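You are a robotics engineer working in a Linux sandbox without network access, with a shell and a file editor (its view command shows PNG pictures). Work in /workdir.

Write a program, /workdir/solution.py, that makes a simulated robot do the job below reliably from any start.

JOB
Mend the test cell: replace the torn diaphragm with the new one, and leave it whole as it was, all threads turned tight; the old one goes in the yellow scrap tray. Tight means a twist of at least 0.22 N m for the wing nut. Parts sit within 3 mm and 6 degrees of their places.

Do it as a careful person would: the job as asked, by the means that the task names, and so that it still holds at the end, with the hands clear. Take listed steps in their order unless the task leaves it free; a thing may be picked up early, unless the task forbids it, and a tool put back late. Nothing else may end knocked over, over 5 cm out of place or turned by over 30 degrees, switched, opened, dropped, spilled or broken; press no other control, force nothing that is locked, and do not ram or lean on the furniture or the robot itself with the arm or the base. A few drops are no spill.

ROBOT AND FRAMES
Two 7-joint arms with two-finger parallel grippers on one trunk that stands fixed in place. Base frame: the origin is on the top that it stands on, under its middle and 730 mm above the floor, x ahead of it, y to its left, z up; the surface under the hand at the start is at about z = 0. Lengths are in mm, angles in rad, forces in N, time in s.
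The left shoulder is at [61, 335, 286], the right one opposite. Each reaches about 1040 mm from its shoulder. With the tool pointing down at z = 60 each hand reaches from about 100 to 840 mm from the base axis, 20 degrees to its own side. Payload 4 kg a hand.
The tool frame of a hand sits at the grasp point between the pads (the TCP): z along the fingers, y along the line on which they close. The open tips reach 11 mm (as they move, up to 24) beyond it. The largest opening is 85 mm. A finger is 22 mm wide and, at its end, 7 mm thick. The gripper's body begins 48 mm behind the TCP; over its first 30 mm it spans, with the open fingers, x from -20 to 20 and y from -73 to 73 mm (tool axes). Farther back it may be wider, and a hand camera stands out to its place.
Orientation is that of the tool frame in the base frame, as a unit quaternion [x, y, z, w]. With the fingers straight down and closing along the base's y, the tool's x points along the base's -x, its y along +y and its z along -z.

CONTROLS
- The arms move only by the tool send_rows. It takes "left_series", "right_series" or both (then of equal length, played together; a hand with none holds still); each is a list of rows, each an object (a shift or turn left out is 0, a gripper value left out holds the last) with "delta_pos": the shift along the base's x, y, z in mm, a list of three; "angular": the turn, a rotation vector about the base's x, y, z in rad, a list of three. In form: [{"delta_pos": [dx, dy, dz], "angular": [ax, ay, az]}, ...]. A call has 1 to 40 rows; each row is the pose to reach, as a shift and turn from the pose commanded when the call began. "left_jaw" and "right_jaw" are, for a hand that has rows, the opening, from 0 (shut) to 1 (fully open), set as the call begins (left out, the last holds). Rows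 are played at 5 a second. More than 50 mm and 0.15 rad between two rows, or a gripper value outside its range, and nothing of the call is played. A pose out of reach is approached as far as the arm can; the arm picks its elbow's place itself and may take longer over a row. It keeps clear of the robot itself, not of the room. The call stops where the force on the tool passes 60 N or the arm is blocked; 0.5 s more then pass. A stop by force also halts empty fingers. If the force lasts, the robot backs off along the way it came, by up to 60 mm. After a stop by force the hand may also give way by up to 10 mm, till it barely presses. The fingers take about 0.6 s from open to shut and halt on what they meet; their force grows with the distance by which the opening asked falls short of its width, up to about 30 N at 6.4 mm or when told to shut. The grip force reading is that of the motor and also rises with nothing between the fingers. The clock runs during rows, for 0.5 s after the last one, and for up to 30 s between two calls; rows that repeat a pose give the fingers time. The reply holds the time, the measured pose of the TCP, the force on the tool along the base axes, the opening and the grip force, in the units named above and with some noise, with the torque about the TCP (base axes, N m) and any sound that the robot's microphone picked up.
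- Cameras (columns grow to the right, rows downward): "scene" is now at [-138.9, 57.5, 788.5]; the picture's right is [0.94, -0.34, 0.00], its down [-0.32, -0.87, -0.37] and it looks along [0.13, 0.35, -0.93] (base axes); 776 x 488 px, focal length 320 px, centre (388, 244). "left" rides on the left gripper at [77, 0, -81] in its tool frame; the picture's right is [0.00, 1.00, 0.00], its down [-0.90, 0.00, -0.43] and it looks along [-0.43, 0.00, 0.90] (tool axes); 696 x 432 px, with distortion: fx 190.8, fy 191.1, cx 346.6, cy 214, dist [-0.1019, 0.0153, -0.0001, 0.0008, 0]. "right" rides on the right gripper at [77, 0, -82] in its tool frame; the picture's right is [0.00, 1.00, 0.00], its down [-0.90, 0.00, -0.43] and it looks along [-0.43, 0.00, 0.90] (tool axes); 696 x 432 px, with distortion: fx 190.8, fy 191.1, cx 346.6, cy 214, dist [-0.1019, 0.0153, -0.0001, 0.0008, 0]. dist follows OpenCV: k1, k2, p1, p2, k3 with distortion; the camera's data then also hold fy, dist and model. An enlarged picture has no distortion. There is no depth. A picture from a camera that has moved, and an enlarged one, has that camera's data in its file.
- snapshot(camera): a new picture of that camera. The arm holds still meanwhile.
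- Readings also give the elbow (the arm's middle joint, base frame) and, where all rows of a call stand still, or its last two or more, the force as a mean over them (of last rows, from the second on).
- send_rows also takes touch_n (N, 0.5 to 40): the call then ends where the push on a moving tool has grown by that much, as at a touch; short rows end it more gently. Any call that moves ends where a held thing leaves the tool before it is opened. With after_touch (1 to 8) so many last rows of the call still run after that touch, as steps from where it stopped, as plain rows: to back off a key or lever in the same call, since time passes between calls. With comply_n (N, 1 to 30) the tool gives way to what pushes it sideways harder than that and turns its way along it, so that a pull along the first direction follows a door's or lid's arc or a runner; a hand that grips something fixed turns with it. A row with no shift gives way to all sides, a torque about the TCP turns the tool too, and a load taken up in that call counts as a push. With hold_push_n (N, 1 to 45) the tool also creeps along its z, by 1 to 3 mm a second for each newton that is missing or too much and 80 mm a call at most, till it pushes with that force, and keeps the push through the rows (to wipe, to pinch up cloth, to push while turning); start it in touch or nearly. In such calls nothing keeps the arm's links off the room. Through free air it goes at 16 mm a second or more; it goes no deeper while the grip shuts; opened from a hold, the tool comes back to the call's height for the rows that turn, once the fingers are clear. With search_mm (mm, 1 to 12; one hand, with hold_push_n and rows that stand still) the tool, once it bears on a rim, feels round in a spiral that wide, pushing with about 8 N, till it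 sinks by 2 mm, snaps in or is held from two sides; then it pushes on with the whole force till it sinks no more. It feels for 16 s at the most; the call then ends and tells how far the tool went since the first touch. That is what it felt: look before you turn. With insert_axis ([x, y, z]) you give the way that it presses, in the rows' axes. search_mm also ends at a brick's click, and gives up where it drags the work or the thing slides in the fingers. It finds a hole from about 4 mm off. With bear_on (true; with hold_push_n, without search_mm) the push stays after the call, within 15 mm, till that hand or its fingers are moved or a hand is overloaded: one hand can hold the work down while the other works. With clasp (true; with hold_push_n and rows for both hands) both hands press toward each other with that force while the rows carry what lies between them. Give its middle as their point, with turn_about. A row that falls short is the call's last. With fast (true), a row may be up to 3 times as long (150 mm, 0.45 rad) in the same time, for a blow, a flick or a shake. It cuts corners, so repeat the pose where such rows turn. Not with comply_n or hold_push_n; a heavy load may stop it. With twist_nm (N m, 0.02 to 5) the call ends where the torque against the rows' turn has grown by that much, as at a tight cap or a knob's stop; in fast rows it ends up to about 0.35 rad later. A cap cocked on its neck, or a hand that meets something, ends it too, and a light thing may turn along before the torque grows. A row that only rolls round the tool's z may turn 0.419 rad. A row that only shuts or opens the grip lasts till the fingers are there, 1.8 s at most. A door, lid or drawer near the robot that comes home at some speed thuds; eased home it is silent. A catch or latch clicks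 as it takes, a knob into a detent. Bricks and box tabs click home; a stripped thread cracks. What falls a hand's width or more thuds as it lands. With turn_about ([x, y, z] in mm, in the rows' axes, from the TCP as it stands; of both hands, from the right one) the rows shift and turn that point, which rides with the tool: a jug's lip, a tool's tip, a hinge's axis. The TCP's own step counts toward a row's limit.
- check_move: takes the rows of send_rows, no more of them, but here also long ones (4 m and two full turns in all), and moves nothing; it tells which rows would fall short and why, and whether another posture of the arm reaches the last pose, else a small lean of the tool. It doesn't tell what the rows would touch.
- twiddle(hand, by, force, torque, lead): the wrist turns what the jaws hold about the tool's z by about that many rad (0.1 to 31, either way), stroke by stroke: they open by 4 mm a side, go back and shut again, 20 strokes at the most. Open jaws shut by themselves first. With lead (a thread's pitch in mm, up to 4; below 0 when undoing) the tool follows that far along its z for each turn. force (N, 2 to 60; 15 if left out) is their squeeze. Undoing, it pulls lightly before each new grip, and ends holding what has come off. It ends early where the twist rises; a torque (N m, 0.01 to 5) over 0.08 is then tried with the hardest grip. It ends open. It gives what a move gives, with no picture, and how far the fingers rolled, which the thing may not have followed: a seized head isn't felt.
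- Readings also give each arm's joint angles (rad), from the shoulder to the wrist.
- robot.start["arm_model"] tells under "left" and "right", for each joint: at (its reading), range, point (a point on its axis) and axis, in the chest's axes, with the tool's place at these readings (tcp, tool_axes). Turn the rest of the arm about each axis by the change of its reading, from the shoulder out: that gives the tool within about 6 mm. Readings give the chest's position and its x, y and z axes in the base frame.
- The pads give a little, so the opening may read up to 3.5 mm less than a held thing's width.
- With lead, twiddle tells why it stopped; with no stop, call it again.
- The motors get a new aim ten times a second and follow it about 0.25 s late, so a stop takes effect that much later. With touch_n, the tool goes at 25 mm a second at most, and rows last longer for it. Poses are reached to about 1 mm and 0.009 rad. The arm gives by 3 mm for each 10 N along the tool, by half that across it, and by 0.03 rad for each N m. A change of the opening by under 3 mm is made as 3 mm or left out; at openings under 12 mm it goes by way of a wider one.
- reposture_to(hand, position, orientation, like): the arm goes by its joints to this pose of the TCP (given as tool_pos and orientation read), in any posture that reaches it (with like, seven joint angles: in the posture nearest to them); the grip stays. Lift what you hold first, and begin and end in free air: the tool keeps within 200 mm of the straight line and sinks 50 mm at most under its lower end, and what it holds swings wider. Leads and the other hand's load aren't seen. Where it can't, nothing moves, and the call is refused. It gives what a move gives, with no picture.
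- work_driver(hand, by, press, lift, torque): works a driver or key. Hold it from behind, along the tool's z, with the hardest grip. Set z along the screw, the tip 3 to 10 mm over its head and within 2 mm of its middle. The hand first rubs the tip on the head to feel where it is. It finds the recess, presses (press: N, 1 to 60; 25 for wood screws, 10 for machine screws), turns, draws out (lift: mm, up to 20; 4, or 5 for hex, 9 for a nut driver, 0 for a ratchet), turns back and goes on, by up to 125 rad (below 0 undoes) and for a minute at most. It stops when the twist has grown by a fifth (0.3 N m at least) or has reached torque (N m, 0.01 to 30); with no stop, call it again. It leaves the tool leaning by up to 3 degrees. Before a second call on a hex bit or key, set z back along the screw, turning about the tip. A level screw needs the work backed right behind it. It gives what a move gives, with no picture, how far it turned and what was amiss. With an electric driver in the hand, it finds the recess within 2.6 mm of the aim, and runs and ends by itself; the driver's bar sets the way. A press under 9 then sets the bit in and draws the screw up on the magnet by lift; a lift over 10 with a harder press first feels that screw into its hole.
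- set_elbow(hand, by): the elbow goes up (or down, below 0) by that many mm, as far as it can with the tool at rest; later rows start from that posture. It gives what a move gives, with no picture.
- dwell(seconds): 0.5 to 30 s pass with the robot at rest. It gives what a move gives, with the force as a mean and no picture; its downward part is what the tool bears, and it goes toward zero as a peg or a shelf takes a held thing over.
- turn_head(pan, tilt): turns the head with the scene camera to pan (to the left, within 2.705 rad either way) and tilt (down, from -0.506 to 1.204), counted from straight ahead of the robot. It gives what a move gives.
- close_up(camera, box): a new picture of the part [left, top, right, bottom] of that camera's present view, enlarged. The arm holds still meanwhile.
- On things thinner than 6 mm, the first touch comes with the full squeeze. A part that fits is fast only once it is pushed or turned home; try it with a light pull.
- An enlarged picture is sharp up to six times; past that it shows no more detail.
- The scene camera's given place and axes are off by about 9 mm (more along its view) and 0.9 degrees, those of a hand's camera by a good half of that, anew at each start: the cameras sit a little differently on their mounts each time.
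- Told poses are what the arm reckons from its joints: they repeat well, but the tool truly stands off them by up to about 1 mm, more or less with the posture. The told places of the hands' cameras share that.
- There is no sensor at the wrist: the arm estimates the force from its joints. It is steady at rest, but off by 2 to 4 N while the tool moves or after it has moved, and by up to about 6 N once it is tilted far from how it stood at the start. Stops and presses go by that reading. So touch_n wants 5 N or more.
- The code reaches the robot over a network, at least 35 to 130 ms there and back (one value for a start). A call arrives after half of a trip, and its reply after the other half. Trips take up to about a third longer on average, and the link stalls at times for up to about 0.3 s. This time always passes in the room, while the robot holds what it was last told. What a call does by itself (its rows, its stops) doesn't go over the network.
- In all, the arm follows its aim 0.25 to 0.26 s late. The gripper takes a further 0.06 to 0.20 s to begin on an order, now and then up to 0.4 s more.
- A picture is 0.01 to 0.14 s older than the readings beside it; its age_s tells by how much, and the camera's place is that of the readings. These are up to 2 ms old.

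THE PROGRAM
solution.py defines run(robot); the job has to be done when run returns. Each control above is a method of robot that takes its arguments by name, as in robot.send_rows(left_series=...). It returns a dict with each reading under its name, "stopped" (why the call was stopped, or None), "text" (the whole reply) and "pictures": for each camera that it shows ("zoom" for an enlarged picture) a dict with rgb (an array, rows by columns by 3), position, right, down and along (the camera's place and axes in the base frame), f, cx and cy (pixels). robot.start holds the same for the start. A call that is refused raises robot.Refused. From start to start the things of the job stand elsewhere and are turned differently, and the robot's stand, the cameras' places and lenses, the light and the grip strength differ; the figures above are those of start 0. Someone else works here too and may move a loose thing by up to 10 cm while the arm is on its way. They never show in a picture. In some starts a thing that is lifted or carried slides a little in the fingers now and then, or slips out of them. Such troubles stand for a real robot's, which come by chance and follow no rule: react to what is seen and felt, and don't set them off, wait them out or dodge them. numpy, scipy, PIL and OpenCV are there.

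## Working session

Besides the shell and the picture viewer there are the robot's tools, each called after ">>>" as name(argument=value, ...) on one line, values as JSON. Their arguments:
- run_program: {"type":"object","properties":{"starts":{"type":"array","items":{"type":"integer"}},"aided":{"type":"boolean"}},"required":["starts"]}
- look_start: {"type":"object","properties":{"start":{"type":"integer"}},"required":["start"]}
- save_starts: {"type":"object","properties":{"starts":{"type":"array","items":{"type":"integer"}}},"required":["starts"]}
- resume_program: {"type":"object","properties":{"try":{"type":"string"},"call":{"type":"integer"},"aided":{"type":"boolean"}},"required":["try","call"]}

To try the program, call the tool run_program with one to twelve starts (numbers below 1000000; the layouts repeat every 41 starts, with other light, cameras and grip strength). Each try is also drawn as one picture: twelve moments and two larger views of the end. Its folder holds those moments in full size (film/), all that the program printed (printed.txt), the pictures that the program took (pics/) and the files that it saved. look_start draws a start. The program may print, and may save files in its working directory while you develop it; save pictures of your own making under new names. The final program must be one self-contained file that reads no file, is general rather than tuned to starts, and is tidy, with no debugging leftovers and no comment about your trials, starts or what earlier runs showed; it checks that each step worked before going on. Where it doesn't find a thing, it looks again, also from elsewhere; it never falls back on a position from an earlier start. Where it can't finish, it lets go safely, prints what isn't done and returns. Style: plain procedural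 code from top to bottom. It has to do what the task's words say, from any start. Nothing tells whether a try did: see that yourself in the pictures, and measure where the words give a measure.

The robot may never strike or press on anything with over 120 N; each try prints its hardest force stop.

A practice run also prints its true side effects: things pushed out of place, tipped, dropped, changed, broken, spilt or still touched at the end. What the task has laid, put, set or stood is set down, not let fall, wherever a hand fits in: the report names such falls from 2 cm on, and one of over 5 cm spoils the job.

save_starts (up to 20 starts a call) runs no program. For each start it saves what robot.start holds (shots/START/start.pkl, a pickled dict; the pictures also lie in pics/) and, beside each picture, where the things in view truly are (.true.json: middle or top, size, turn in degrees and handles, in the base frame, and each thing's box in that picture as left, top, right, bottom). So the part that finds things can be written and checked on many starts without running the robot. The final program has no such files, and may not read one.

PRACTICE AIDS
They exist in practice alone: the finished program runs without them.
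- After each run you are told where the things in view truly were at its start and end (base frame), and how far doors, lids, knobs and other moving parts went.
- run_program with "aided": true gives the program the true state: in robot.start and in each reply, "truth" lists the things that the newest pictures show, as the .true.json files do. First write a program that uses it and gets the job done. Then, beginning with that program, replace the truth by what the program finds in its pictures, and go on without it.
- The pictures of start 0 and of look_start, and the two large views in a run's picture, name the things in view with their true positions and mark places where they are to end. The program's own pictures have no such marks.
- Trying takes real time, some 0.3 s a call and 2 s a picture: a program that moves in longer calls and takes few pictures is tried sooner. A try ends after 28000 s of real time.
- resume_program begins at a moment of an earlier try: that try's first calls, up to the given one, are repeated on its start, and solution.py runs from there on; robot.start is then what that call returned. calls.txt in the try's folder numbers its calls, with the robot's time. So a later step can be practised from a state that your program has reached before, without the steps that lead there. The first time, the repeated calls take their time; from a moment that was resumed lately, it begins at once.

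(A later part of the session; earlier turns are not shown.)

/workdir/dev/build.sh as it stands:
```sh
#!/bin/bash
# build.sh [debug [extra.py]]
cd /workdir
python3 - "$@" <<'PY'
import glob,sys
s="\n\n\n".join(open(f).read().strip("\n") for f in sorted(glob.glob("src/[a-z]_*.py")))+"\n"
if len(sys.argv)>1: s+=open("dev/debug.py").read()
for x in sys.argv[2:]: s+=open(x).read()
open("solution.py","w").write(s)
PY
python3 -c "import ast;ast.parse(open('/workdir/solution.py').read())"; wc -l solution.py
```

```bash
cd /workdir; cat src/j_nuts.py src/g_survey.py src/c_parts.py
```

```text
# ----------------------------------------------------------- the wing nuts

STUD_TIP = 68.0
ROLL_OPENING = 48
PRIED = 8.65
AMPLE_TWIST = 0.36


def plan_stroke(job, name):
    """The middle of half a turn of azimuths that the hand can roll through over a nut's stud, with some to spare."""
    place = apply(seat_of(job, name), PARTS[name]["grip"] * UP)
    maps, points = skyline(job, name), hand_points(ROLL_OPENING)
    for spare, turn in itertools.product((0.3, 0.1), sorted(range(-120, 50, 8), key=lambda degrees: abs(degrees + 24))):
        middle = np.r_[place, arm_bearing(job, place) + SIDES[job["hand"]] * turn * DEG, 0]
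        over = at_height(middle, CLEAR)
        ends = middle + (0, 0, 13, QUARTER + spare, 0), middle - (0, 0, 0, QUARTER + 0.22, 0)
        way = [over, middle, *ends, middle, over]
        if passable(job, maps, points, way) and reachable(job, way):
            return middle[3]
    raise Trouble(f"the hand can't turn the {name}")


def grip_wings(job, name, azimuth):
    """Rolls the open jaws to an azimuth round a nut on its stud and shuts them; tells whether they hold its wings."""
    goal = grip_stance(job, name, azimuth, 0)
    if reading(job, "opening") < ROLL_OPENING - 4:
        send(job, STILL * 2, ROLL_OPENING)
    send(job, rolling_rows(azimuth - stance_now(job)[3]))
    keep_elbow_up(job)
    if not (arrived(job, goal, 1.8) or glide(job, goal) or glide(job, goal)):
        raise Trouble(f"the hand can't roll over the {name}")
    send(job, STILL * 2, 0)
    return 5 < reading(job, "opening") < 10


def leave_stud(job, name):
    """Rolls the hand to the middle of its stroke and lifts it."""
    if not job["held"]:
        send(job, STILL * 2, ROLL_OPENING)
    stance = np.r_[stance_now(job)[:3], job["strokes"][name], 0]
    rise(job, stance[2] + 8 * bool(job["held"]))
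    send(job, rolling_rows(stance[3] - stance_now(job)[3]))
    rise(job, hover(job, name, stance)[2])


def reach_nut(job, name):
    """Looks how a nut stands on its stud and grips its wings."""
    thing, middle = job["things"][name], job["strokes"][name]
    if not on_cell(job, stance_now(job)):
        over_cell(job, name)
    for turn in (0, -0.6, 0.6, 0):
        stance = grip_stance(job, name, middle, 0)
        over = hover(job, name, stance)
        if travel(job, over + (0, 0, 0, turn, 0), ROLL_OPENING) and locate(job, name, 3):
            thing["pose"][:2, 3] = stance[:2]
            if (arrived(job, over) or glide(job, over)) and feel_down(job, stance, (30, 20, 0)):
                if grip_wings(job, name, middle + wrap(yaw_of(thing["pose"]) - middle, TURN / 2)):
                    return
            leave_stud(job, name)
    raise Trouble(f"the {name} can't be gripped on its stud")


def regrip(job, name, roll):
    """Lets a nut's wings go and takes them again half a turn from there."""
    if not grip_wings(job, name, stance_now(job)[3] + roll):
        leave_stud(job, name)
        reach_nut(job, name)


def turn_nut(job, name, angle, sink=0.0, **options):
    """Rolls the gripped nut along its thread; tells whether the roll was stopped."""
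    thing, before = job["things"][name], stance_now(job)[3]
    stopped = send(job, rolling_rows(angle, PITCH * angle / TURN - sink), **options)
    turned = stance_now(job)[3] - before
    thing["pose"] = standing(thing["pose"][:3, 3] + PITCH * turned / TURN * UP, before + turned)
    return stopped or abs(turned - angle) > 0.1


def comes_off(job):
    """Pulls lightly on the gripped nut; tells whether it follows, and else takes the pull back."""
    before = stance_now(job)[2]
    send(job, straight_rows(5 * UP))
    if stance_now(job)[2] > before + 1.3:
        return True
    send(job, straight_rows(-5 * UP))
    return False


def unscrew(job, name):
    """Turns a nut off its stud and lifts it."""
    reach_nut(job, name)
    thing = job["things"][name]
    for _ in range(24):
        turn_nut(job, name, max(job["strokes"][name] + QUARTER - stance_now(job)[3], 0.05))
        in_hand = inverse(tool_pose(job)) @ thing["pose"]
        if thing["pose"][2, 3] > STUD_TIP - 2.5 and reading(job, "opening") > 5 and comes_off(job):
            thing["pose"] = tool_pose(job) @ in_hand
            note_grip(job, name)
            leave_stud(job, name)
            return
        regrip(job, name, -TURN / 2)
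    raise Trouble(f"the {name} doesn't come off")


def on_stud(job, name):
    pose = shifted(seat_of(job, name), (STUD_TIP - PARTS[name]["seat"]) * UP)
    return [{"pose": pose, "entry": 1, "slack": SNUG, "azimuths": [job["strokes"][name]]}]


def start_thread(job, name):
    """Sets a nut on its stud and turns it till a pull shows that the thread has taken."""
    for _ in range(6):
        if (job["held"] or pick(job, name, on_stud)) and bring(job, name, on_stud):
            held, job["held"] = job["held"], None
            job["things"][name]["pose"] = on_stud(job, name)[0]["pose"]
            turn_nut(job, name, -QUARTER, sink=1.0, twist_nm=0.5)
            if not comes_off(job):
                return
            job["held"] = held
            leave_stud(job, name)
        park_held(job)
    raise Trouble(f"the {name} doesn't take the thread")


def feels_tight(job, name):
    """Turns the gripped nut on in small steps while the twist grows; tells whether it then was ample.

    The twist is what the reading drops by as the jaws let go."""
    for _ in range(8):
        twist = reading(job, "ft_torque")[2]
        if twist > 0.6 or reading(job, "opening") > PRIED:
            send(job, STILL * 3, ROLL_OPENING)
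            if twist - reading(job, "ft_torque")[2] > AMPLE_TWIST:
                return True
            regrip(job, name, 0)
        if stance_now(job)[3] < job["strokes"][name] - QUARTER - 0.1:
            break
        turn_nut(job, name, -0.1)
    return False


def run_down(job, name, height=0.0):
    """Turns the gripped nut down till it is tight or its foot is at a height, and lets it go."""
    thing, low = job["things"][name], job["strokes"][name] - QUARTER
    for _ in range(36):
        angle = (height - thing["pose"][2, 3]) / PITCH * TURN
        if angle > -0.1:
            break
        if stance_now(job)[3] < low + 0.08:
            regrip(job, name, TURN / 2)
        stopped = turn_nut(job, name, max(low - stance_now(job)[3], angle), twist_nm=0.45)
        if (stopped or reading(job, "opening") > PRIED) and feels_tight(job, name):
            break
    else:
        raise Trouble(f"the {name} doesn't come tight")
    leave_stud(job, name)
    if thing["pose"][2, 3] > PARTS[name]["seat"] + 2.2:
        raise Trouble(f"the {name} binds before it is home")
# -------------------------------------------------------------- the survey

HIGH = 350.0
GOOD_FIT = 0.25


def stand_aside(job, hand, place):
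    """Lifts the hand that isn't needed and swings it away from a place."""
    job["hand"] = hand
    rise(job, HIGH + 50)
    base, start = job["bases"][hand], stance_now(job)
    first, radius = arm_bearing(job, start), apart(start, base)
    swing = arm_bearing(job, place) - SIDES[hand] * 120 * DEG - first
    if swing * SIDES[hand] < 0:
        way = [np.r_[base + (radius + (500 - radius) * share) * heading(first + swing * share) + start[2] * UP,
                     start[3] + swing * share, 0] for share in np.linspace(0, 1, int(abs(swing) / 0.07) + 2)[1:]]
        send(job, rows_through(job, way[:40]))


def fit_cell(view, poses, reach, step):
    """The closed cell's seeming pose near one of some poses, and how well it matches.

    Its height is left free, since the camera's told place may be off along its view."""
    poses = [shifted(pose, height * UP) for pose in poses for height in np.arange(-24, 25, 2.5 * step)]
    rough = search(view, CLOSED_CELL, poses, [], grid(reach, step), step, count=4, gap=6)
    return best_fit(view, CLOSED_CELL, rough, [], [4, 4, 8, 0.01, 0.01, 0.05], (step, 2, 1.5, 1, 0.7, 0.5), gap=3)


def cell_seen_from_above(job, guess):
    """Takes the better placed hand high over a guess; gives the cell's pose if it is there."""
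    place = guess[:3, 3]
    idle, hand = sorted(SIDES, key=lambda name: -abs(apart(place, job["bases"][name]) - 480))
    job["hand"] = hand
    rise(job, HIGH)
    stand_aside(job, idle, place)
    job["hand"] = hand
    yaw = easy_azimuth(job, place) + wrap(yaw_of(guess) - easy_azimuth(job, place), TURN / 2)
    stance = np.r_[place[:2], HIGH, yaw, 0]
    if not (reachable(job, [stance]) and travel(job, stance, 85)):
        return None
    take_view(job)
    poses = [standing(place, yaw + turn) for turn in np.arange(-15, 16, 3) * DEG]
    pose, quality = fit_cell(take_view(job, place + 40 * UP, 170), poses, 60, 4)
    return standing(pose[:3, 3] * (1, 1, 0), yaw_of(pose)) if quality > GOOD_FIT else None


def find_cell(job):
    pictures = job["robot"].start["pictures"]
    pan, tilt = job["readings"]["head pan, tilt"]
    for look in (None, (pan + 0.5, tilt), (pan - 0.5, tilt), (0.0, 0.9), (-pan, tilt)):
        if look:
            order(job, "turn_head", pan=float(np.clip(look[0], -2.7, 2.7)), tilt=min(look[1], 1.2))
            pictures = order(job, "snapshot", camera="scene")["pictures"]
        for score, guess in cell_candidates(view_of(pictures["scene"]), 3):
            pose = cell_seen_from_above(job, guess) if score > 0.45 else None
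            if pose is not None:
                return pose
    raise Trouble("the test cell was not found")


def measure_cell(job, guess):
    """Views the closed cell from several sides; gives its pose and wide views of the bench round it."""
    place = guess[:3, 3]
    yaw = easy_azimuth(job, place) + wrap(yaw_of(guess) - easy_azimuth(job, place))
    swing_elbow_out(job)
    wide, close, guesses = [], [], []
    for along, height, roll in ((0, 240, 60), (60, 240, 0), (-60, 240, 0), (-20, 150, 0), (0, 150, -70),
                                (0, 150, -135), (0, 240, -135)):
        stance = np.r_[place + along * heading(yaw) + height * UP, yaw + SIDES[job["hand"]] * roll * DEG, 0]
        if reachable(job, [stance]) and travel(job, stance):
            wide.append(take_view(job))
            close.append(take_view(job, place + 40 * UP, 115))
            guesses.append(fit_cell(close[-1], [guess], 36, 2)[0])
    if len(close) < 3:
        raise Trouble("the hand can't view the cell from enough sides")
    pose, job["mount"], quality = calibrate(close, CLOSED_CELL, guesses)
    if quality < GOOD_FIT:
        raise Trouble("the cell doesn't look as it should")
    for view in wide:
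        view["pose"] = view["told"] @ job["mount"]
    return pose, wide


def columns(job):
    """The robot's own uprights, as (foot, radius)."""
    return [(base, 50) for base in job["bases"].values()] + [(np.zeros(3), 62)]


def map_ground(job):
    """Notes how high the unknown things may be that stand where the bench wasn't seen bare."""
    places = job["places"]
    known = sum(footprint(places, thing["solids"][:1], thing["pose"]) for thing in job["things"].values())
    unknown = (~job["bare"] & (cv2.dilate(known, disc(14)) == 0)).astype(np.uint8)
    unknown = cv2.morphologyEx(unknown, cv2.MORPH_OPEN, disc(4))
    depth = cv2.distanceTransform(unknown, cv2.DIST_L2, 5) * MAP_STEP
    job["ground"] = unknown * np.minimum(12 + 2.5 * depth, 280).astype(np.float32)
    for foot, radius in columns(job):
        job["ground"][np.linalg.norm(places - foot, axis=2) < radius - 10] = 160


def lookouts(job, place):
    """Takes the hand to one high stance after the other, from over a place outward, and yields the view from each."""
    visited = []
    for spot, turn in itertools.product(place * (1, 1, 0) + sorted(grid(240, 40), key=np.linalg.norm), (0, -60, 60)):
        if len(visited) < 9 and all(apart(spot, other) > 85 for other in visited):
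            azimuth = easy_azimuth(job, spot) + SIDES[job["hand"]] * turn * DEG
            stance = np.r_[spot - 50 * heading(azimuth) + LOOKOUT * UP, azimuth, 0]
            way = [at_height(stance_now(job), max(CLEAR, stance_now(job)[2])), stance]
            if (passable(job, [job["ground"]] * 2, hand_points(85), way) and reachable(job, way)
                    and rise(job, CLEAR) and travel(job, stance, None if job["held"] else 85)):
                visited.append(spot)
                yield take_view(job)


def find_by_colour(job, name, views, place):
    """Notes where the tray or the new diaphragm stands, from views at hand or else from the lookouts."""
    solids, *look = (TRAY, 24, is_yellow, (130, 110)) if name == "tray" else (DIAPHRAGM, 3, is_red, (55, 55))
    for some in itertools.chain([views], ([view] for view in lookouts(job, place))):
        found = [patch for view in some for patch in patches(view, job["places"], *look)]
        if found:
            pose = min(found, key=lambda patch: patch[0])[1]
            job["things"][name] = dict(PARTS.get(name, {}), solids=solids, pose=pose)
            return
    raise Trouble(f"the {name} was not found")


def seat_of(job, name):
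    return job["things"]["cell"]["pose"] @ standing((NUTS.get(name, 0), 0, PARTS[name]["seat"]))


def survey(job):
    """Finds the cell, the bare bench, the tray and the new diaphragm."""
    cell, views = measure_cell(job, find_cell(job))
    job["things"]["cell"] = {"solids": OPEN_CELL, "pose": cell}
    for name in list(NUTS) + STACK + ["torn diaphragm"]:
        job["things"][name] = dict(PARTS[name], pose=seat_of(job, name))
    job["places"] = (cell[:3, 3] + grid(420, MAP_STEP)).reshape(421, 421, 3)
    job["bare"] = sum(bare_bench(view, job["places"], cell, columns(job)) for view in views) > 0
    map_ground(job)
    for name in ("tray", "new diaphragm"):
        find_by_colour(job, name, views, cell[:3, 3])
    map_ground(job)
# ------------------------------------------------------------------- parts

STUD_X = 68.1
PITCH = 1.25
HEXAGON = [5.5 * heading(i * TURN / 6) for i in range(6)]
WING = [(7.1, 11.3), (18.75, 17.5), (18.75, 28), (-18.75, 28), (-18.75, 17.5), (-7.1, 11.3)]

PLATE = block(-105.8, 105.8, -45.4, 45.4, 0, 5.4)
BODY = block(-83.1, 83.1, -36.1, 36.1, 5.4, 41.9)
BOLTS = [prism([p + (x, y, 5.4) for p in HEXAGON], [p + (x, y, 10.8) for p in HEXAGON])
         for x in (-96, 96) for y in (-33.8, 33.8)]
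STUDS = [lathe([(0, 42), (4, 42), (4, 68), (3, 69), (0, 69)], x) for x in (-STUD_X, STUD_X)]
COVER = [block(-83, 83, -29, 29, 0, 8), lathe([(0, 8), (22, 8), (22, 35), (19, 38), (0, 38)])]
NUT = [lathe([(0, 0), (9.45, 0), (9.45, 10.3), (8.45, 11.3), (0, 11.3)]),
       prism([(x, -3.75, z) for x, z in WING], [(x, 3.75, z) for x, z in WING])]
CAP = [lathe([(0, 0), (11, 0), (11, 5), (16, 5), (16, 13), (13, 16), (0, 16)])]
SPRING = [coil(14.1, 1.7, [0, 0.65, 5.35, 6], [1.9, 1.9, 28.3, 28.3])]
PISTON = [lathe([(7.5, 0), (19, 0), (19, 6), (11, 6), (11, 26.2), (10.2, 27), (8.3, 27), (7.5, 26.2)])]
RING = [lathe([(21, 0), (28, 0), (28, 13), (27, 14), (22, 14), (21, 13)])]
DIAPHRAGM = [lathe([(0, 0), (27.5, 0), (27.5, 3), (20.9, 3), (19.4, 3), (7, 3), (7, 17.5), (5.5, 19), (0, 19)])]
TRAY = [block(-65, 65, -55, 55, 0, 4), block(-65, -62, -55, 55, 4, 28), block(62, 65, -55, 55, 4, 28),
        block(-62, 62, -55, -52, 4, 28), block(-62, 62, 52, 55, 4, 28)]
TRAY_FLOOR = 4.0

# seat: the height of the foot in the cell; entry: how deep it goes in; grip: the TCP's height over the foot;
# opening: of the jaws before and after; width: where they take it; period: the turn after which it looks the same;
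# tilts: at which it may lean or lie after a fall, in degrees about its x axis or, below nought, its y axis.
FIELDS = ("solids", "seat", "entry", "grip", "opening", "width", "period", "tilts")
PARTS = {name: dict(zip(FIELDS, values)) for name, *values in (
    ("first wing nut", NUT, 61, 8, 38, 36, 7.5, TURN / 2, (-60, 90, 108)),
    ("second wing nut", NUT, 61, 8, 38, 36, 7.5, TURN / 2, (-60, 90, 108)),
    ("cover", COVER, 53, 33, 39, 65, 44, TURN / 2, ()),
    ("spring cap", CAP, 70, 5, 29.5, 50, 32, 0, (18, 90, 180)),
    ("spring", SPRING, 45, 21, 35.5, 50, 32, TURN, (18, 90)),
    ("piston", PISTON, 39, 16, 39.5, 40, 22, 0, (18, 111, 180)),
    ("clamp ring", RING, 39, 3, 26, 72, 56, 0, (15, 90)),
    ("torn diaphragm", DIAPHRAGM, 36, 6, 31, 35, 14, 0, (15, 144)),
    ("new diaphragm", DIAPHRAGM, 36, 6, 31, 35, 14, 0, (15, 144)))}
ORDER = list(PARTS)
NUTS = {"first wing nut": -STUD_X, "second wing nut": STUD_X}
STACK = ["cover", "spring cap", "spring", "piston", "clamp ring"]


def moved(solid, x, z):
    if solid["kind"] == "prism":
        return prism(*(solid["faces"] + (x, 0, z)))
    return lathe(solid["profile"] + (0, z), x)


OPEN_CELL = ([PLATE, block(-29, 29, -36.1, 36.1, 5.4, 38.9)] + BOLTS + STUDS
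             + [block(29 * side, 83.1 * side, -36.1, 36.1, 5.4, 41.9) for side in (-1, 1)])
CLOSED_CELL = ([PLATE] + BOLTS + [BODY] + [moved(solid, 0, 53) for solid in COVER]
               + [moved(solid, x, 61) for x in (-STUD_X, STUD_X) for solid in NUT])
CELL_SHADES = [0.25] + [1.0] * 4 + [0.75, 1.0, 1.0] + [0.6, 0.18] * 2


def tip_of(opening):
    """How far the finger tips reach beyond the TCP."""
    return float(np.interp(opening, [0, 20, 40, 56, 72, 85], [24, 24, 22.6, 19.9, 16, 11]))


def fingers(opening):
    """The gripper as blocks in the tool frame."""
    tip, pad = tip_of(opening), opening / 2
    return [block(-x, x, side * (pad + inner), side * (pad + outer), tip - back, tip - front)
            for side in (-1, 1)
            for x, inner, outer, back, front in ((11.5, -0.3, 8, 38, -0.5), (8, 6, 16, 50, 6), (14, 6, 26, 75, 36))]


def hand_points(opening):
    """Points on the fingers, the palm, the camera and the wrist, in the tool frame."""
    solids = fingers(opening) + [block(-20, 20, -45, 45, -78, -48), block(-38, 38, -45, 45, -130, -70),
                                 block(38, 100, -45, 45, -120, -70), block(-50, 50, -50, 50, -360, -130)]
    return np.concatenate([outline(solid, UP, 7)[0] for solid in solids] + [corners_of(solids)])


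def part_points(solids):
    """Points on and in a part, in its own frame."""
    rim = np.concatenate([outline(solid, UP, 7)[0] if solid["kind"] == "prism" else solid["corners"]
                          for solid in solids])
    return np.concatenate([rim, rim * (0.5, 0.5, 1), rim * (1, 0, 1)])
```

```bash
cd /workdir; cat dev/lg.sh; cat dev/mp.py | head -60; cat dev/probe1.py; ls runs | tail -20; cat runs/035*/printed.txt | tail -40
```

```text
#!/bin/bash
# lg.sh run start from to  : log lines between call numbers
awk -v a=$3 -v b=$4 '{ if (match($0,/#[0-9]+/)) n=substr($0,RSTART+1,RLENGTH-1)+0; if (n>=a && n<=b) print }' runs/$1_start$2/log.txt | sed -E 's/ +/ /g; s/the force on the tool changed by as much as was asked/TOUCH/; s/; the commanded pose is now the measured one//; s/\(right hand\)//; s/stopped in row/STOP/; s/np.float64//g; s/checks 0 //; s/array//g' | cut -c1-${5:-200}
exec(open('/workdir/dev/off.py').read())
def loadjob(d,which=-1,pat='s*'):
    job=pickle.load(open(sorted(glob.glob(d+'/'+pat+'.pkl'))[which],'rb')); job.update(pickle.load(open(d+'/maps.pkl','rb'))); return job
def mapim(job,extra=[],half=330):
    g=job['ground']; im=np.where((g>0)[...,None],np.stack([120+g/2.2,60+0*g,60+0*g],-1),(215,215,215)).astype(np.uint8)
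    for n,t in job['things'].items():
        f=footprint(job["places"],t["solids"],t["pose"])>0
        im[f]={'cell':(60,60,60),'tray':(220,200,0),'cover':(0,120,200),'new diaphragm':(255,0,0)}.get(n,(0,150,0))
    r=np.linalg.norm(job['places']-job['bases']['right'],axis=2)
    for R in (300,500,700,750): im[np.abs(r-R)<1]=(0,0,255)
    im=cv2.resize(im,None,fx=2,fy=2,interpolation=cv2.INTER_NEAREST)
    for p,c in extra: cv2.circle(im,tuple(int(v*2) for v in on_map(job['places'],np.array(p,float)[None])[0]),3,c,-1)
    im=im[420-half:420+half,420-half:420+half]
    return np.ascontiguousarray(im)
if __name__=='__main__':
    ims=[]
    for s in sys.argv[2:]:
        job=loadjob('/workdir/runs/%s_start%s'%(sys.argv[1],s)); im=mapim(job)
        cv2.putText(im,s,(10,30),0,1,(255,255,255),2); ims.append(im)
    print(job['places'][0,0],job['places'][0,-1],job['places'][-1,0])
    sheet(ims,3,0.8)


def run(robot):
    start = robot.start
    job = {"robot": robot, "readings": dict(start), "hand": "right", "mount": np.eye(4), "things": {},
           "held": None, "lots": {},
           "bases": {hand: np.array([*start["arm_model"][hand]["point"][0][:2], 0.0]) for hand in SIDES}
           if "arm_model" in start else {"left": np.array([60., 330, 0]), "right": np.array([60., -330, 0])}}
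    def show(tag):
        r = job["readings"]
        extra = [l for l in r["text"].split("\n") if "short" in l or "stop" in l or "longer" in l or "elbow" in l and "_elbow" not in l]
        print(tag, "t", r["time"], r["right_tool_pos"], "az %.0f" % (stance_now(job)[3] / DEG), "elbow", r["right_elbow"], r["right_joint angles"], "astray %.2f" % elbow_astray(job), r["right_wrist_force"], extra)
    print(job["bases"], start.get("left_elbow"), start.get("left_tool_pos"), start.get("left_joint angles"))
    show("start")
    for h in (60, 80, 100, 118, 150):
        print(h, robot.check_move(right_series=rows_through(job, [at_height(stance_now(job), h)]))["text"][:400])
    goal = at_height(stance_now(job), 118)
    print(robot.check_move(right_series=rows_through(job, between(job, [stance_now(job), goal], 30, 0.1)))["text"][:400])
    rise(job, 118); show("rise")
    print(job["readings"]["text"])
    for d in ((30, 0, 0), (0, -30, 0), (0, 0, 30), (20, -20, 0), (0, 0, -20)):
        print(d, robot.check_move(right_series=straight_rows(np.array(d, float)))["text"][:400])
    try:
        order(job, "set_elbow", hand="right", by=150); show("set_elbow")
    except robot.Refused as x: print("refused", x)
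    for d in ((30, 0, 0), (0, -30, 0), (0, 0, 30)):
        print(d, robot.check_move(right_series=straight_rows(np.array(d, float)))["text"][:400])
    tool = tool_at(np.r_[226, 226, 240, 40 * DEG, 0])
    try:
        order(job, "reposture_to", hand="right", position=[226., 226., 240.], orientation=Rotation.from_matrix(tool[:3, :3]).as_quat().tolist(), like=[1.6, 0.7, -0.68, 1.1, 0.4, 1.4, -0.9]); show("reposture")
    except robot.Refused as x: print("refused", x)
033_start104
033_start105
033_start106
033_start94
033_start95
033_start96
033_start97
033_start99
034_start103
034_start105
034_start106
034_start107
034_start110
034_start111
034_start112
034_start113
034_start114
034_start115
034_start95
035_start103
start t 521.0 [105.3, 219.1, 36.2] az 0 elbow [163.1, -16.0, 546.1] [1.272, 0.909, -0.393, 1.443, 0.415, 0.871, -1.799] astray 0.02 [-0.4, 0.3, 1.1] []
60 every row is in reach
80 every row is in reach
100 every row is in reach
118 every row is in reach
150 right hand would fall short: row 1 (row 1: the arm would meet the other arm; short by 39.0 mm and 0.0 rad; no clear posture reaches the last pose from here; it does with the tool turned by [0.262, 0.0, 0.0] rad about the base axes)
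every row is in reach
rise t 525.9 [104.6, 218.5, 118.2] az 0 elbow [295.1, 18.9, 278.1] [1.014, 1.604, -2.068, 1.372, 1.721, 2.053, -2.339] astray -1.65 [0.7, 0.6, -0.4] []
time: 525.9
left_tool_pos: [103.8, 828.2, 400.1]
left_orientation: [-0.464, 0.886, -0.002, -0.001]
left_wrist_force: [0.7, -0.2, -0.2]
left_ft_torque: [0.09, 0.14, 0.0]
left_opening: 85.3
left_grasp_force: 0.1
left_joint angles: [-1.204, 0.492, 0.559, 0.96, -0.257, 1.754, -2.443]
left_elbow: [126.0, 520.3, 655.0]
right_tool_pos: [104.6, 218.5, 118.2]
right_orientation: [1.0, 0.001, 0.003, -0.001]
right_wrist_force: [0.7, 0.6, -0.4]
right_ft_torque: [-0.25, 0.26, -0.15]
right_opening: 49.7
right_grasp_force: 0.1
right_joint angles: [1.014, 1.604, -2.068, 1.372, 1.721, 2.053, -2.339]
right_elbow: [295.1, 18.9, 278.1]
right joints allow a turn about the tool's z of: [0.698, 0.0]
the right upper arm leant on something, up to 7 N
chest position: [0.1, -0.2, 285.8]
chest axes: [[1.0, 0.0, 0.0], [0.0, 1.0, 0.0], [0.0, 0.0, 1.0]]
head pan, tilt: [0.38, 1.117]
(30, 0, 0) every row is in reach
(0, -30, 0) every row is in reach
(0, 0, 30) right hand would fall short: row 1 (row 1: the arm would meet the other arm; short by 30.0 mm and 0.0 rad; no clear posture reaches the last pose from here; it does with the tool turned by [0.262, 0.0, 0.0] rad about the base axes)
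(20, -20, 0) every row is in reach
(0, 0, -20) right hand would fall short: row 1 (row 1: the arm would meet the robot's body; short by 20.0 mm and 0.0 rad; no clear posture reaches the last pose from here; it does with the tool turned by [0.262, 0.0, 0.0] rad about the base axes)
set_elbow t 527.1 [105.3, 218.4, 117.7] az -0 elbow [295.1, 19.1, 277.1] [1.012, 1.604, -2.066, 1.367, 1.717, 2.051, -2.334] astray -1.65 [0.7, 0.8, -0.4] []
(30, 0, 0) every row is in reach
(0, -30, 0) every row is in reach
(0, 0, 30) right hand would fall short: row 1 (row 1: the arm would meet the other arm; short by 30.0 mm and 0.0 rad; no clear posture reaches the last pose from here; it does with the tool turned by [0.262, 0.0, 0.0] rad about the base axes)
reposture t 532.8 [226.1, 225.9, 240.2] az 40 elbow [182.1, -81.0, 602.1] [1.136, 0.724, -0.309, 1.045, 0.208, 1.4, -0.714] astray 0.35 [-2.2, 0.2, 0.0] []
```

```bash
cd /workdir; sed -n 270,330p runs/033_start103/calls.txt | cut -c1-200; cat dev/mock.py
```

```text
270 501.3 s check_move
271 503.5 s send_rows
272 503.6 s close_up
273 506.3 s send_rows
274 507.5 s send_rows
275 508.9 s send_rows
276 510.4 s send_rows
277 510.5 s close_up
278 511.4 s send_rows
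279 511.6 s check_move
280 511.6 s check_move
281 511.7 s check_move
282 514.1 s send_rows
283 514.2 s close_up
284 515.2 s send_rows
285 516.2 s send_rows
286 517.2 s send_rows
287 519.4 s send_rows
288 521.0 s send_rows
289 525.4 s send_rows
290 525.5 s close_up
291 527.7 s check_move
292 527.8 s check_move
293 527.9 s check_move
294 527.9 s check_move
295 528.0 s check_move
296 528.1 s check_move
297 528.8 s check_move
298 528.9 s check_move
299 529.0 s check_move
300 529.1 s check_move
301 529.2 s check_move
302 529.2 s check_move
303 529.3 s check_move
304 529.4 s check_move
305 529.5 s check_move
306 529.6 s check_move
307 529.7 s check_move
308 529.8 s check_move
309 529.9 s check_move
310 529.9 s check_move
311 530.0 s check_move
312 530.1 s check_move
313 530.2 s check_move
314 530.3 s check_move
315 530.4 s check_move
316 530.5 s check_move
317 530.5 s check_move
318 530.6 s check_move
319 530.7 s check_move
320 530.8 s check_move
321 530.9 s check_move
322 531.0 s check_move
323 531.0 s check_move
324 531.1 s check_move
325 531.2 s check_move
326 531.3 s check_move
327 531.4 s check_move
328 531.5 s check_move
329 531.5 s check_move
330 531.6 s check_move
# runs the built (debug) solution against a crude robot, to catch Python errors
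import sys,os,time,glob,pickle
os.makedirs('/tmp/mk',exist_ok=True); os.chdir('/tmp/mk')
exec(compile(open('/workdir/solution.py').read(),'solution.py','exec'))
import builtins
class Mock:
    class Refused(Exception): pass
    def __init__(s,st): s.start=st; s.T=None; s.o=85; s.az=0; s.n=0; s.c=0; s.rows=0; s.j3=0
    def rep(s,stop=None):
        j7=s.az-bearing(s.T[:3,3]-(60,-330,0))
        return {'right_tool_pos':s.T[:3,3].tolist(),'right_orientation':Rotation.from_matrix(s.T[:3,:3]).as_quat().tolist(),'right_opening':s.o,'right_joint angles':[0,0,s.j3-.27*(j7+.61),0,0,0,j7],'right_elbow':[0,0,600],'right_ft_torque':[0,0,1*(s.o<20)],'right_wrist_force':[0,0,0],'stopped':stop,'text':'','time':0}
    def reposture_to(s,**k): s.j3=-.65; return s.rep()
    def snapshot(s,camera): return dict(s.rep(),pictures={'right':s.pic(LENS['rgb'],LENS['focal'][0],LENS['centre'],LENS['dist'])})
    def close_up(s,camera,box): return dict(s.rep(),pictures={'zoom':s.pic(np.random.randint(90,110,(432,432,3)).astype(np.uint8),190*432/(box[2]-box[0]),(216,216),None)})
    def pic(s,rgb,f,c,dist):
        P=s.T@LENS['pose']; return dict(rgb=rgb,right=P[:3,0],down=P[:3,1],along=P[:3,2],position=P[:3,3],f=f,cx=c[0],cy=c[1],dist=dist)
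    def send_rows(s,right_series,right_jaw=None,**k):
        assert 0<len(right_series)<=40; s.n+=1; s.rows+=len(right_series)
        last=(np.zeros(3),np.zeros(3))
        for r in right_series:
            now=(np.array(r['delta_pos']),np.array(r.get('angular',[0,0,0.]))); da=now[1]-last[1]
            assert np.linalg.norm(now[0]-last[0])<=50 and (np.linalg.norm(da)<=.15 or (np.linalg.norm(da[:2])<1e-6 and abs(da[2])<.419)),(now,last); last=now
        r=right_series[-1]; a=np.array(r.get('angular',[0,0,0.])); s.T=s.T.copy()
        s.T[:3,:3]=Rotation.from_rotvec(a).as_matrix()@s.T[:3,:3]; s.T[:3,3]+=r['delta_pos']; s.az+=a[2]
        if right_jaw is not None: s.o=max(right_jaw*85,JOB['things'][cur[0]]['width'] if right_jaw==0 else 0)
        if JOB['held'] and k=={} and RNG.random()<SLIP: s.o=0
        if k.get('touch_n') in(6,10,14): s.T[2,3]+=6; return s.rep('t')
        if k.get('twist_nm') and JOB['things'][cur[0]]['pose'][2,3]<61.3: return s.rep('t')
        return s.rep()
    def check_move(s,right_series):
        assert len(right_series)<=40; s.c+=1
        for r in right_series:
            T=s.T.copy(); T[:3,:3]=Rotation.from_rotvec(r['angular']).as_matrix()@T[:3,:3]; T[:3,3]+=r['delta_pos']; p=apply(T,-155*UP)
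            if not 230<apart(apply(T,-310*UP),(60,-330))<720 or apart(p,(61,335))<135 or p[0]<-135: return {'right hand would fall short':1,'text':'fall short'}
        return {'text':''}
cur=[None]; RNG=np.random.default_rng(1); SLIP=float(os.environ.get('SLIP',0)); MISS=float(os.environ.get('MISS',0))
_loc=locate
def locate(job,name,reach=9,fallen=False):
    cur[0]=name; p=job['things'][name]['pose']
    if os.environ.get('REAL'): _loc(job,name,reach,fallen); job['things'][name]['pose']=p
    return RNG.random()>MISS
def comes_off(job): return JOB['things'][cur[0]]['pose'][2,3]>68.1
def tray_has_moved(job): return False
for s in sys.argv[1:]:
    d='/workdir/runs/019_start'+s; t0=time.time()
    J=pickle.load(open(sorted(glob.glob(d+'/s*.pkl'))[0],'rb')); J.update(pickle.load(open(d+'/maps.pkl','rb'))); LENS=J['lens']
    for n,t in J['things'].items():
        if n in PARTS: J['things'][n]=dict(PARTS[n],pose=t['pose'])
    R=Mock(pickle.load(open(f'/workdir/shots/{s}/start.pkl','rb'))); c=J['things']['cell']['pose'][:3,3]
    R.az=bearing(c-(60,-330,0))-.6; R.T=tool_at(np.r_[c[:2],240,R.az,0])
    def survey(job):
        global JOB; JOB=job; job.update({k:J[k] for k in ('things','places','ground','bare','lens','mount')}); job['readings'].update(R.rep()); _S['job']=job
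    run(R)
    builtins.print(s,R.n,R.c,R.rows,round(time.time()-t0,1))
```

```bash
cd /workdir; cp -r src src_031; cat dev/res.py | head -50; cat dev/debug.py | head -120; ls runs/034_start111 | head -50
```

```text
# res.py [rundir statecall resumecall "statements using job"]...  -> builds solution.py that resumes; the case is chosen by the time
import sys,glob,pickle,base64,zlib,subprocess
a=sys.argv[1:]; cases=[]
for d,n,c,code in zip(a[::4],a[1::4],a[2::4],a[3::4]):
    job=pickle.load(open(glob.glob(f'/workdir/runs/{d}/s{int(n):04d}_*.pkl')[0],'rb')); m=pickle.load(open(f'/workdir/runs/{d}/maps.pkl','rb'))
    m['lens']=dict(m['lens'],slopes={},rgb=m['lens']['rgb']*0); job.update(m)
    t=[float(l.split()[1]) for l in open(f'/workdir/runs/{d}/calls.txt') if l.split()[0]==c][0]
    cases.append((t,int(c),code,base64.b85encode(zlib.compress(pickle.dumps(job),9)).decode()))
open('/tmp/extra.py','w').write(open('/workdir/dev/harness.py').read()+f'''
import base64, zlib
_CASES = {cases!r}
def _run(robot):
    t, n, code, b = min(_CASES, key=lambda c: abs(c[0] - robot.start["time"]))
    job = pickle.loads(zlib.decompress(base64.b85decode(b)))
    for k, th in job["things"].items():
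        if k in PARTS: job["things"][k] = dict(PARTS[k], pose=th["pose"])
    job["robot"] = robot; job["readings"].update({{k: v for k, v in robot.start.items()}}); _S["job"] = job; _S["n"] = n
    pickle.dump({{k: job[k] for k in ("lens", "places", "ground", "bare", "lots")}}, open("maps.pkl", "wb"))
    try:
        exec(code, globals(), dict(job=job))
    except Trouble as t: print("TROUBLE", t)
    clear_away(job)
''')
subprocess.run(['/workdir/dev/build.sh','debug','/tmp/extra.py'])


# ======================= development wrapper =======================
import builtins, pickle, traceback, time as _time
np.set_printoptions(precision=2, suppress=True, linewidth=200)
_L = open("log.txt", "w"); _S = {"n": 0, "depth": 0, "job": None, "checks": 0, "view": None, "q": [], "limit": 10 ** 9}
def log(*a):
    builtins.print(" " * _S["depth"], *a, file=_L); _L.flush()
def print(*a):
    builtins.print(*a); log("PRINT", *a)
def _safe(f):
    def g(*a):
        try: return f(*a)
        except Exception: log("DEBUGERR", traceback.format_exc()[-400:])
    return g
_TN = {"first wing nut": "wing nut", "second wing nut": "wing nut", "cover": "cell cover", "tray": "scrap tray"}
@_safe
def _logcall(name, k, r):
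    job = _S["job"]; h = job["hand"] if job else "right"
    if name == "check_move":
        _S["checks"] += 1
        if "fall short" in r["text"] and job:
            rr = k[h + "_series"][-1]; tp = tool_pose(job)
            y = Rotation.from_rotvec(rr["angular"]).as_matrix() @ tp[:3, :3]
            log("  #%d CHK" % _S["n"], len(k[h + "_series"]), tp[:3, 3] + rr["delta_pos"], "az%.0f lean%.0f" % ((bearing(y[:, 1]) / DEG + 270) % 360 - 180, math.acos(-y[2, 2] * .99999) / DEG), r["text"].replace("\n", " ")[:260])
    elif name in ("send_rows", "set_elbow", "reposture_to"):
        extra = [l for l in r["text"].split("\n") if not l.startswith(("left", "right", "chest", "head", "time", "hardest", "stops so"))]
        extra += ["SHORT " + l[:150] for l in r["text"].split("\n") if l.startswith(("left", "right")) and "short" in l]
        y = Rotation.from_quat(r[h + "_orientation"]).as_matrix()
        log("  #%d %s t%.0f" % (_S["n"], name[:4] + str(len(k.get(h + "_series", []))), r["time"]), np.array(r[h + "_tool_pos"]), "az%.1f" % ((bearing(y[:, 1]) / DEG + 270) % 360 - 180),
            "F", r[h + "_wrist_force"], "Tz", r[h + "_ft_torque"][2], "o", r[h + "_opening"], "e%.0f j3 %.2f j7 %.2f" % (r[h + "_elbow"][2], r[h + "_joint angles"][2], r[h + "_joint angles"][6]),
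            {a: b for a, b in k.items() if a in ("touch_n", "twist_nm")} or "", " ".join(extra)[:190])
    if "truth" in r and r.get("pictures") and job:
        _S["truth"] = r["truth"]
        seen = _S.setdefault("seen", {})
        for t in r["truth"]:
            if "centre" not in t or "tilt" not in t: continue
            old = seen.setdefault(t["name"], [])
            if not any(np.linalg.norm(np.subtract(t["centre"], o["centre"])) < 4 and abs(t["tilt"] - o["tilt"]) < 3 for o in old):
                if (old and np.linalg.norm(np.subtract(t["centre"], reading(job, "tool_pos"))) > 45) or t["tilt"] > 2:
                    log("  #%d TRUTH" % _S["n"], t["name"], t["centre"], "yaw", t["yaw"], "tilt", t["tilt"])
                old.append(t)
class _Robot:
    def __init__(s, r): s.r = r; s.start = r.start; s.Refused = r.Refused
    def __getattr__(s, name):
        def f(**k):
            _S["n"] += 1
            if _S["n"] > _S["limit"]: raise Trouble("call limit of the test")
            try: r = getattr(s.r, name)(**k)
            except s.r.Refused as x:
                log("#%d REFUSED" % _S["n"], name, x); raise
            _logcall(name, k, r)
            return r
        return f
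def _truth(job, name, pose):
    out = []
    for t in _S.get("truth") or []:
        if t["name"] == _TN.get(name, name):
            sol = job["things"][name]["solids"]
            c = apply(pose, max(s["corners"][:, 2].max() for s in sol) / 2 * UP)
            d = c - np.array(t["centre"])
            out.append((float(np.linalg.norm(d)), "err %s yaw %.1f true %s tilt %s/%.1f" % (d, yaw_of(pose) / DEG, t.get("yaw"), t.get("tilt"), tilt_of(pose) / DEG)))
    return min(out)[1] if out else ""
def _state(job):
    return {k: v for k, v in job.items() if k not in ("robot", "readings", "lens", "places", "ground", "bare", "lots")} | {"readings": {k: v for k, v in job["readings"].items() if k not in ("pictures", "arm_model")}}
_QUIET = ("measure_twist", "strays", "locate", "measure_sag", "tray_has_moved", "plan_taking", "plan_stroke", "comes_off", "note_grip")
@_safe
def _before(name, job, label):
    if name in ("carry", "unscrew", "start_thread", "reach_nut", "clear_away"):
        pickle.dump(_state(job) | {"truth": _S.get("truth")}, open("s%04d_%s.pkl" % (_S["n"], name), "wb"))
    if name not in _QUIET: log(">", name, label, "#%d" % _S["n"])
@_safe
def _after(name, job, a, r, label, c0, t0):
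    more = ""
    if name == "locate":
        pose = job["things"][a[0]]["pose"]
        more = "q %s at %s %s" % (_S["q"], pose[:3, 3], _truth(job, a[0], pose))
    if name == "measure_sag":
        more = "%s in hand %s %s" % (job["held"]["name"], job["held"]["pose"][:3, 3], _truth(job, job["held"]["name"], tool_pose(job) @ job["held"]["pose"]))
    if name == "note_grip": more = "in hand %s n%d" % (job["held"]["pose"][:3, 3], len(job["held"]["edges"][0]))
    if name == "tray_has_moved": more = str(job["things"]["tray"]["pose"][:3, 3])
    if name == "lower_onto" and job["held"]: more = "off goal %s" % (job["things"][job["held"]["name"]]["pose"][:3, 3] - a[0]["pose"][:3, 3])
    if name in ("locate", "measure_sag", "note_grip"):
        v = dict(_S["view"], slopes={}); v["rgb"] = cv2.imencode(".jpg", np.ascontiguousarray(v["rgb"]), [1, 95])[1]
        pickle.dump({"view": v, "state": _state(job), "truth": _S.get("truth"), "args": a if name != "measure_sag" else ()}, open("v%04d_%s.pkl" % (_S["n"], name), "wb"))
    if name == "cell_seen_from_above": more = "q %s" % _S["q"]
    if name in ("survey", "allot_parking"):
        pickle.dump({k: job[k] for k in ("lens", "places", "ground", "bare", "lots")}, open("maps.pkl", "wb"))
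    if name == "allot_parking": more = str({n: (l["pose"][:2, 3].round(), round(l["lean"] / DEG)) for n, l in job["lots"].items()}) + " MISSING " + str([n for n in ORDER[:7] if n not in job["lots"]])
    if name == "strays": more = str([p[:2, 3].round() for p in r])
    if name == "survey":
        more = str({n: (job["things"][n]["pose"][:3, 3], round(yaw_of(job["things"][n]["pose"]) / DEG, 1)) for n in ("cell", "tray", "new diaphragm")}) + str(job["mount"][:3, 3])
    if name == "run_down": more = "z %.2f" % job["things"][a[0]]["pose"][2, 3]
    show = (r[0], r[2]) if name == "plan_taking" and r else np.round(r, 3) if isinstance(r, (float, np.floating)) else (r["pose"][:3, 3] if isinstance(r, dict) else r if isinstance(r, (bool, np.bool_)) else r is not None)
    if True:
        log("<", name, label, "#%d" % _S["n"], show, more, "checks %d cpu %.1f" % (_S["checks"] - c0, _time.process_time() - t0))
def _trace(name):
    f = globals()[name]
    def g(job, *a, **k):
        _S["job"] = job
        label = [x for x in a if isinstance(x, str)] + [x.__name__ for x in a if callable(x)]
        c0, t0 = _S["checks"], _time.process_time(); _S["q"] = []
        _before(name, job, label)
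        _S["depth"] += 1
        try: r = f(job, *a, **k)
        finally: _S["depth"] -= 1
        _after(name, job, a, r, label, c0, t0)
        return r
    globals()[name] = g
for _n in ("survey cell_seen_from_above measure_cell carry pick bring release lower_onto locate measure_sag measure_twist note_grip tray_has_moved over_cell plan_taking unscrew plan_stroke "
           "allot_parking strays reach_nut comes_off start_thread run_down feels_tight clear_away").split(): _trace(_n)
_take_view = take_view
def take_view(*a):
    _S["view"] = _take_view(*a); return _S["view"]
_refine = refine
def refine(*a, **k):
    r = _refine(*a, **k); _S["q"].append(round(r[1], 2)); return r
_calibrate = calibrate
def calibrate(*a):
    r = _calibrate(*a); log("residual", r[2], len(a[0])); return r
calls.txt
film
film.png
log.txt
maps.pkl
pics
printed.txt
s0054_reach_nut.pkl
s0054_unscrew.pkl
s0120_carry.pkl
s0130_reach_nut.pkl
s0130_unscrew.pkl
s0198_carry.pkl
s0208_carry.pkl
s0233_carry.pkl
s0255_carry.pkl
s0275_carry.pkl
s0296_carry.pkl
s0316_carry.pkl
s0339_carry.pkl
s0359_carry.pkl
s0380_carry.pkl
s0401_carry.pkl
s0421_carry.pkl
s0442_carry.pkl
s0463_start_thread.pkl
s0531_start_thread.pkl
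s0667_clear_away.pkl
solution.py
v0057_locate.pkl
v0117_note_grip.pkl
v0123_measure_sag.pkl
v0130_locate.pkl
v0135_locate.pkl
v0195_note_grip.pkl
v0201_measure_sag.pkl
v0208_locate.pkl
v0217_locate.pkl
v0222_note_grip.pkl
v0226_measure_sag.pkl
v0233_locate.pkl
v0238_locate.pkl
v0243_note_grip.pkl
v0248_measure_sag.pkl
v0255_locate.pkl
v0259_locate.pkl
v0264_note_grip.pkl
v0268_measure_sag.pkl
v0275_locate.pkl
v0280_locate.pkl
```

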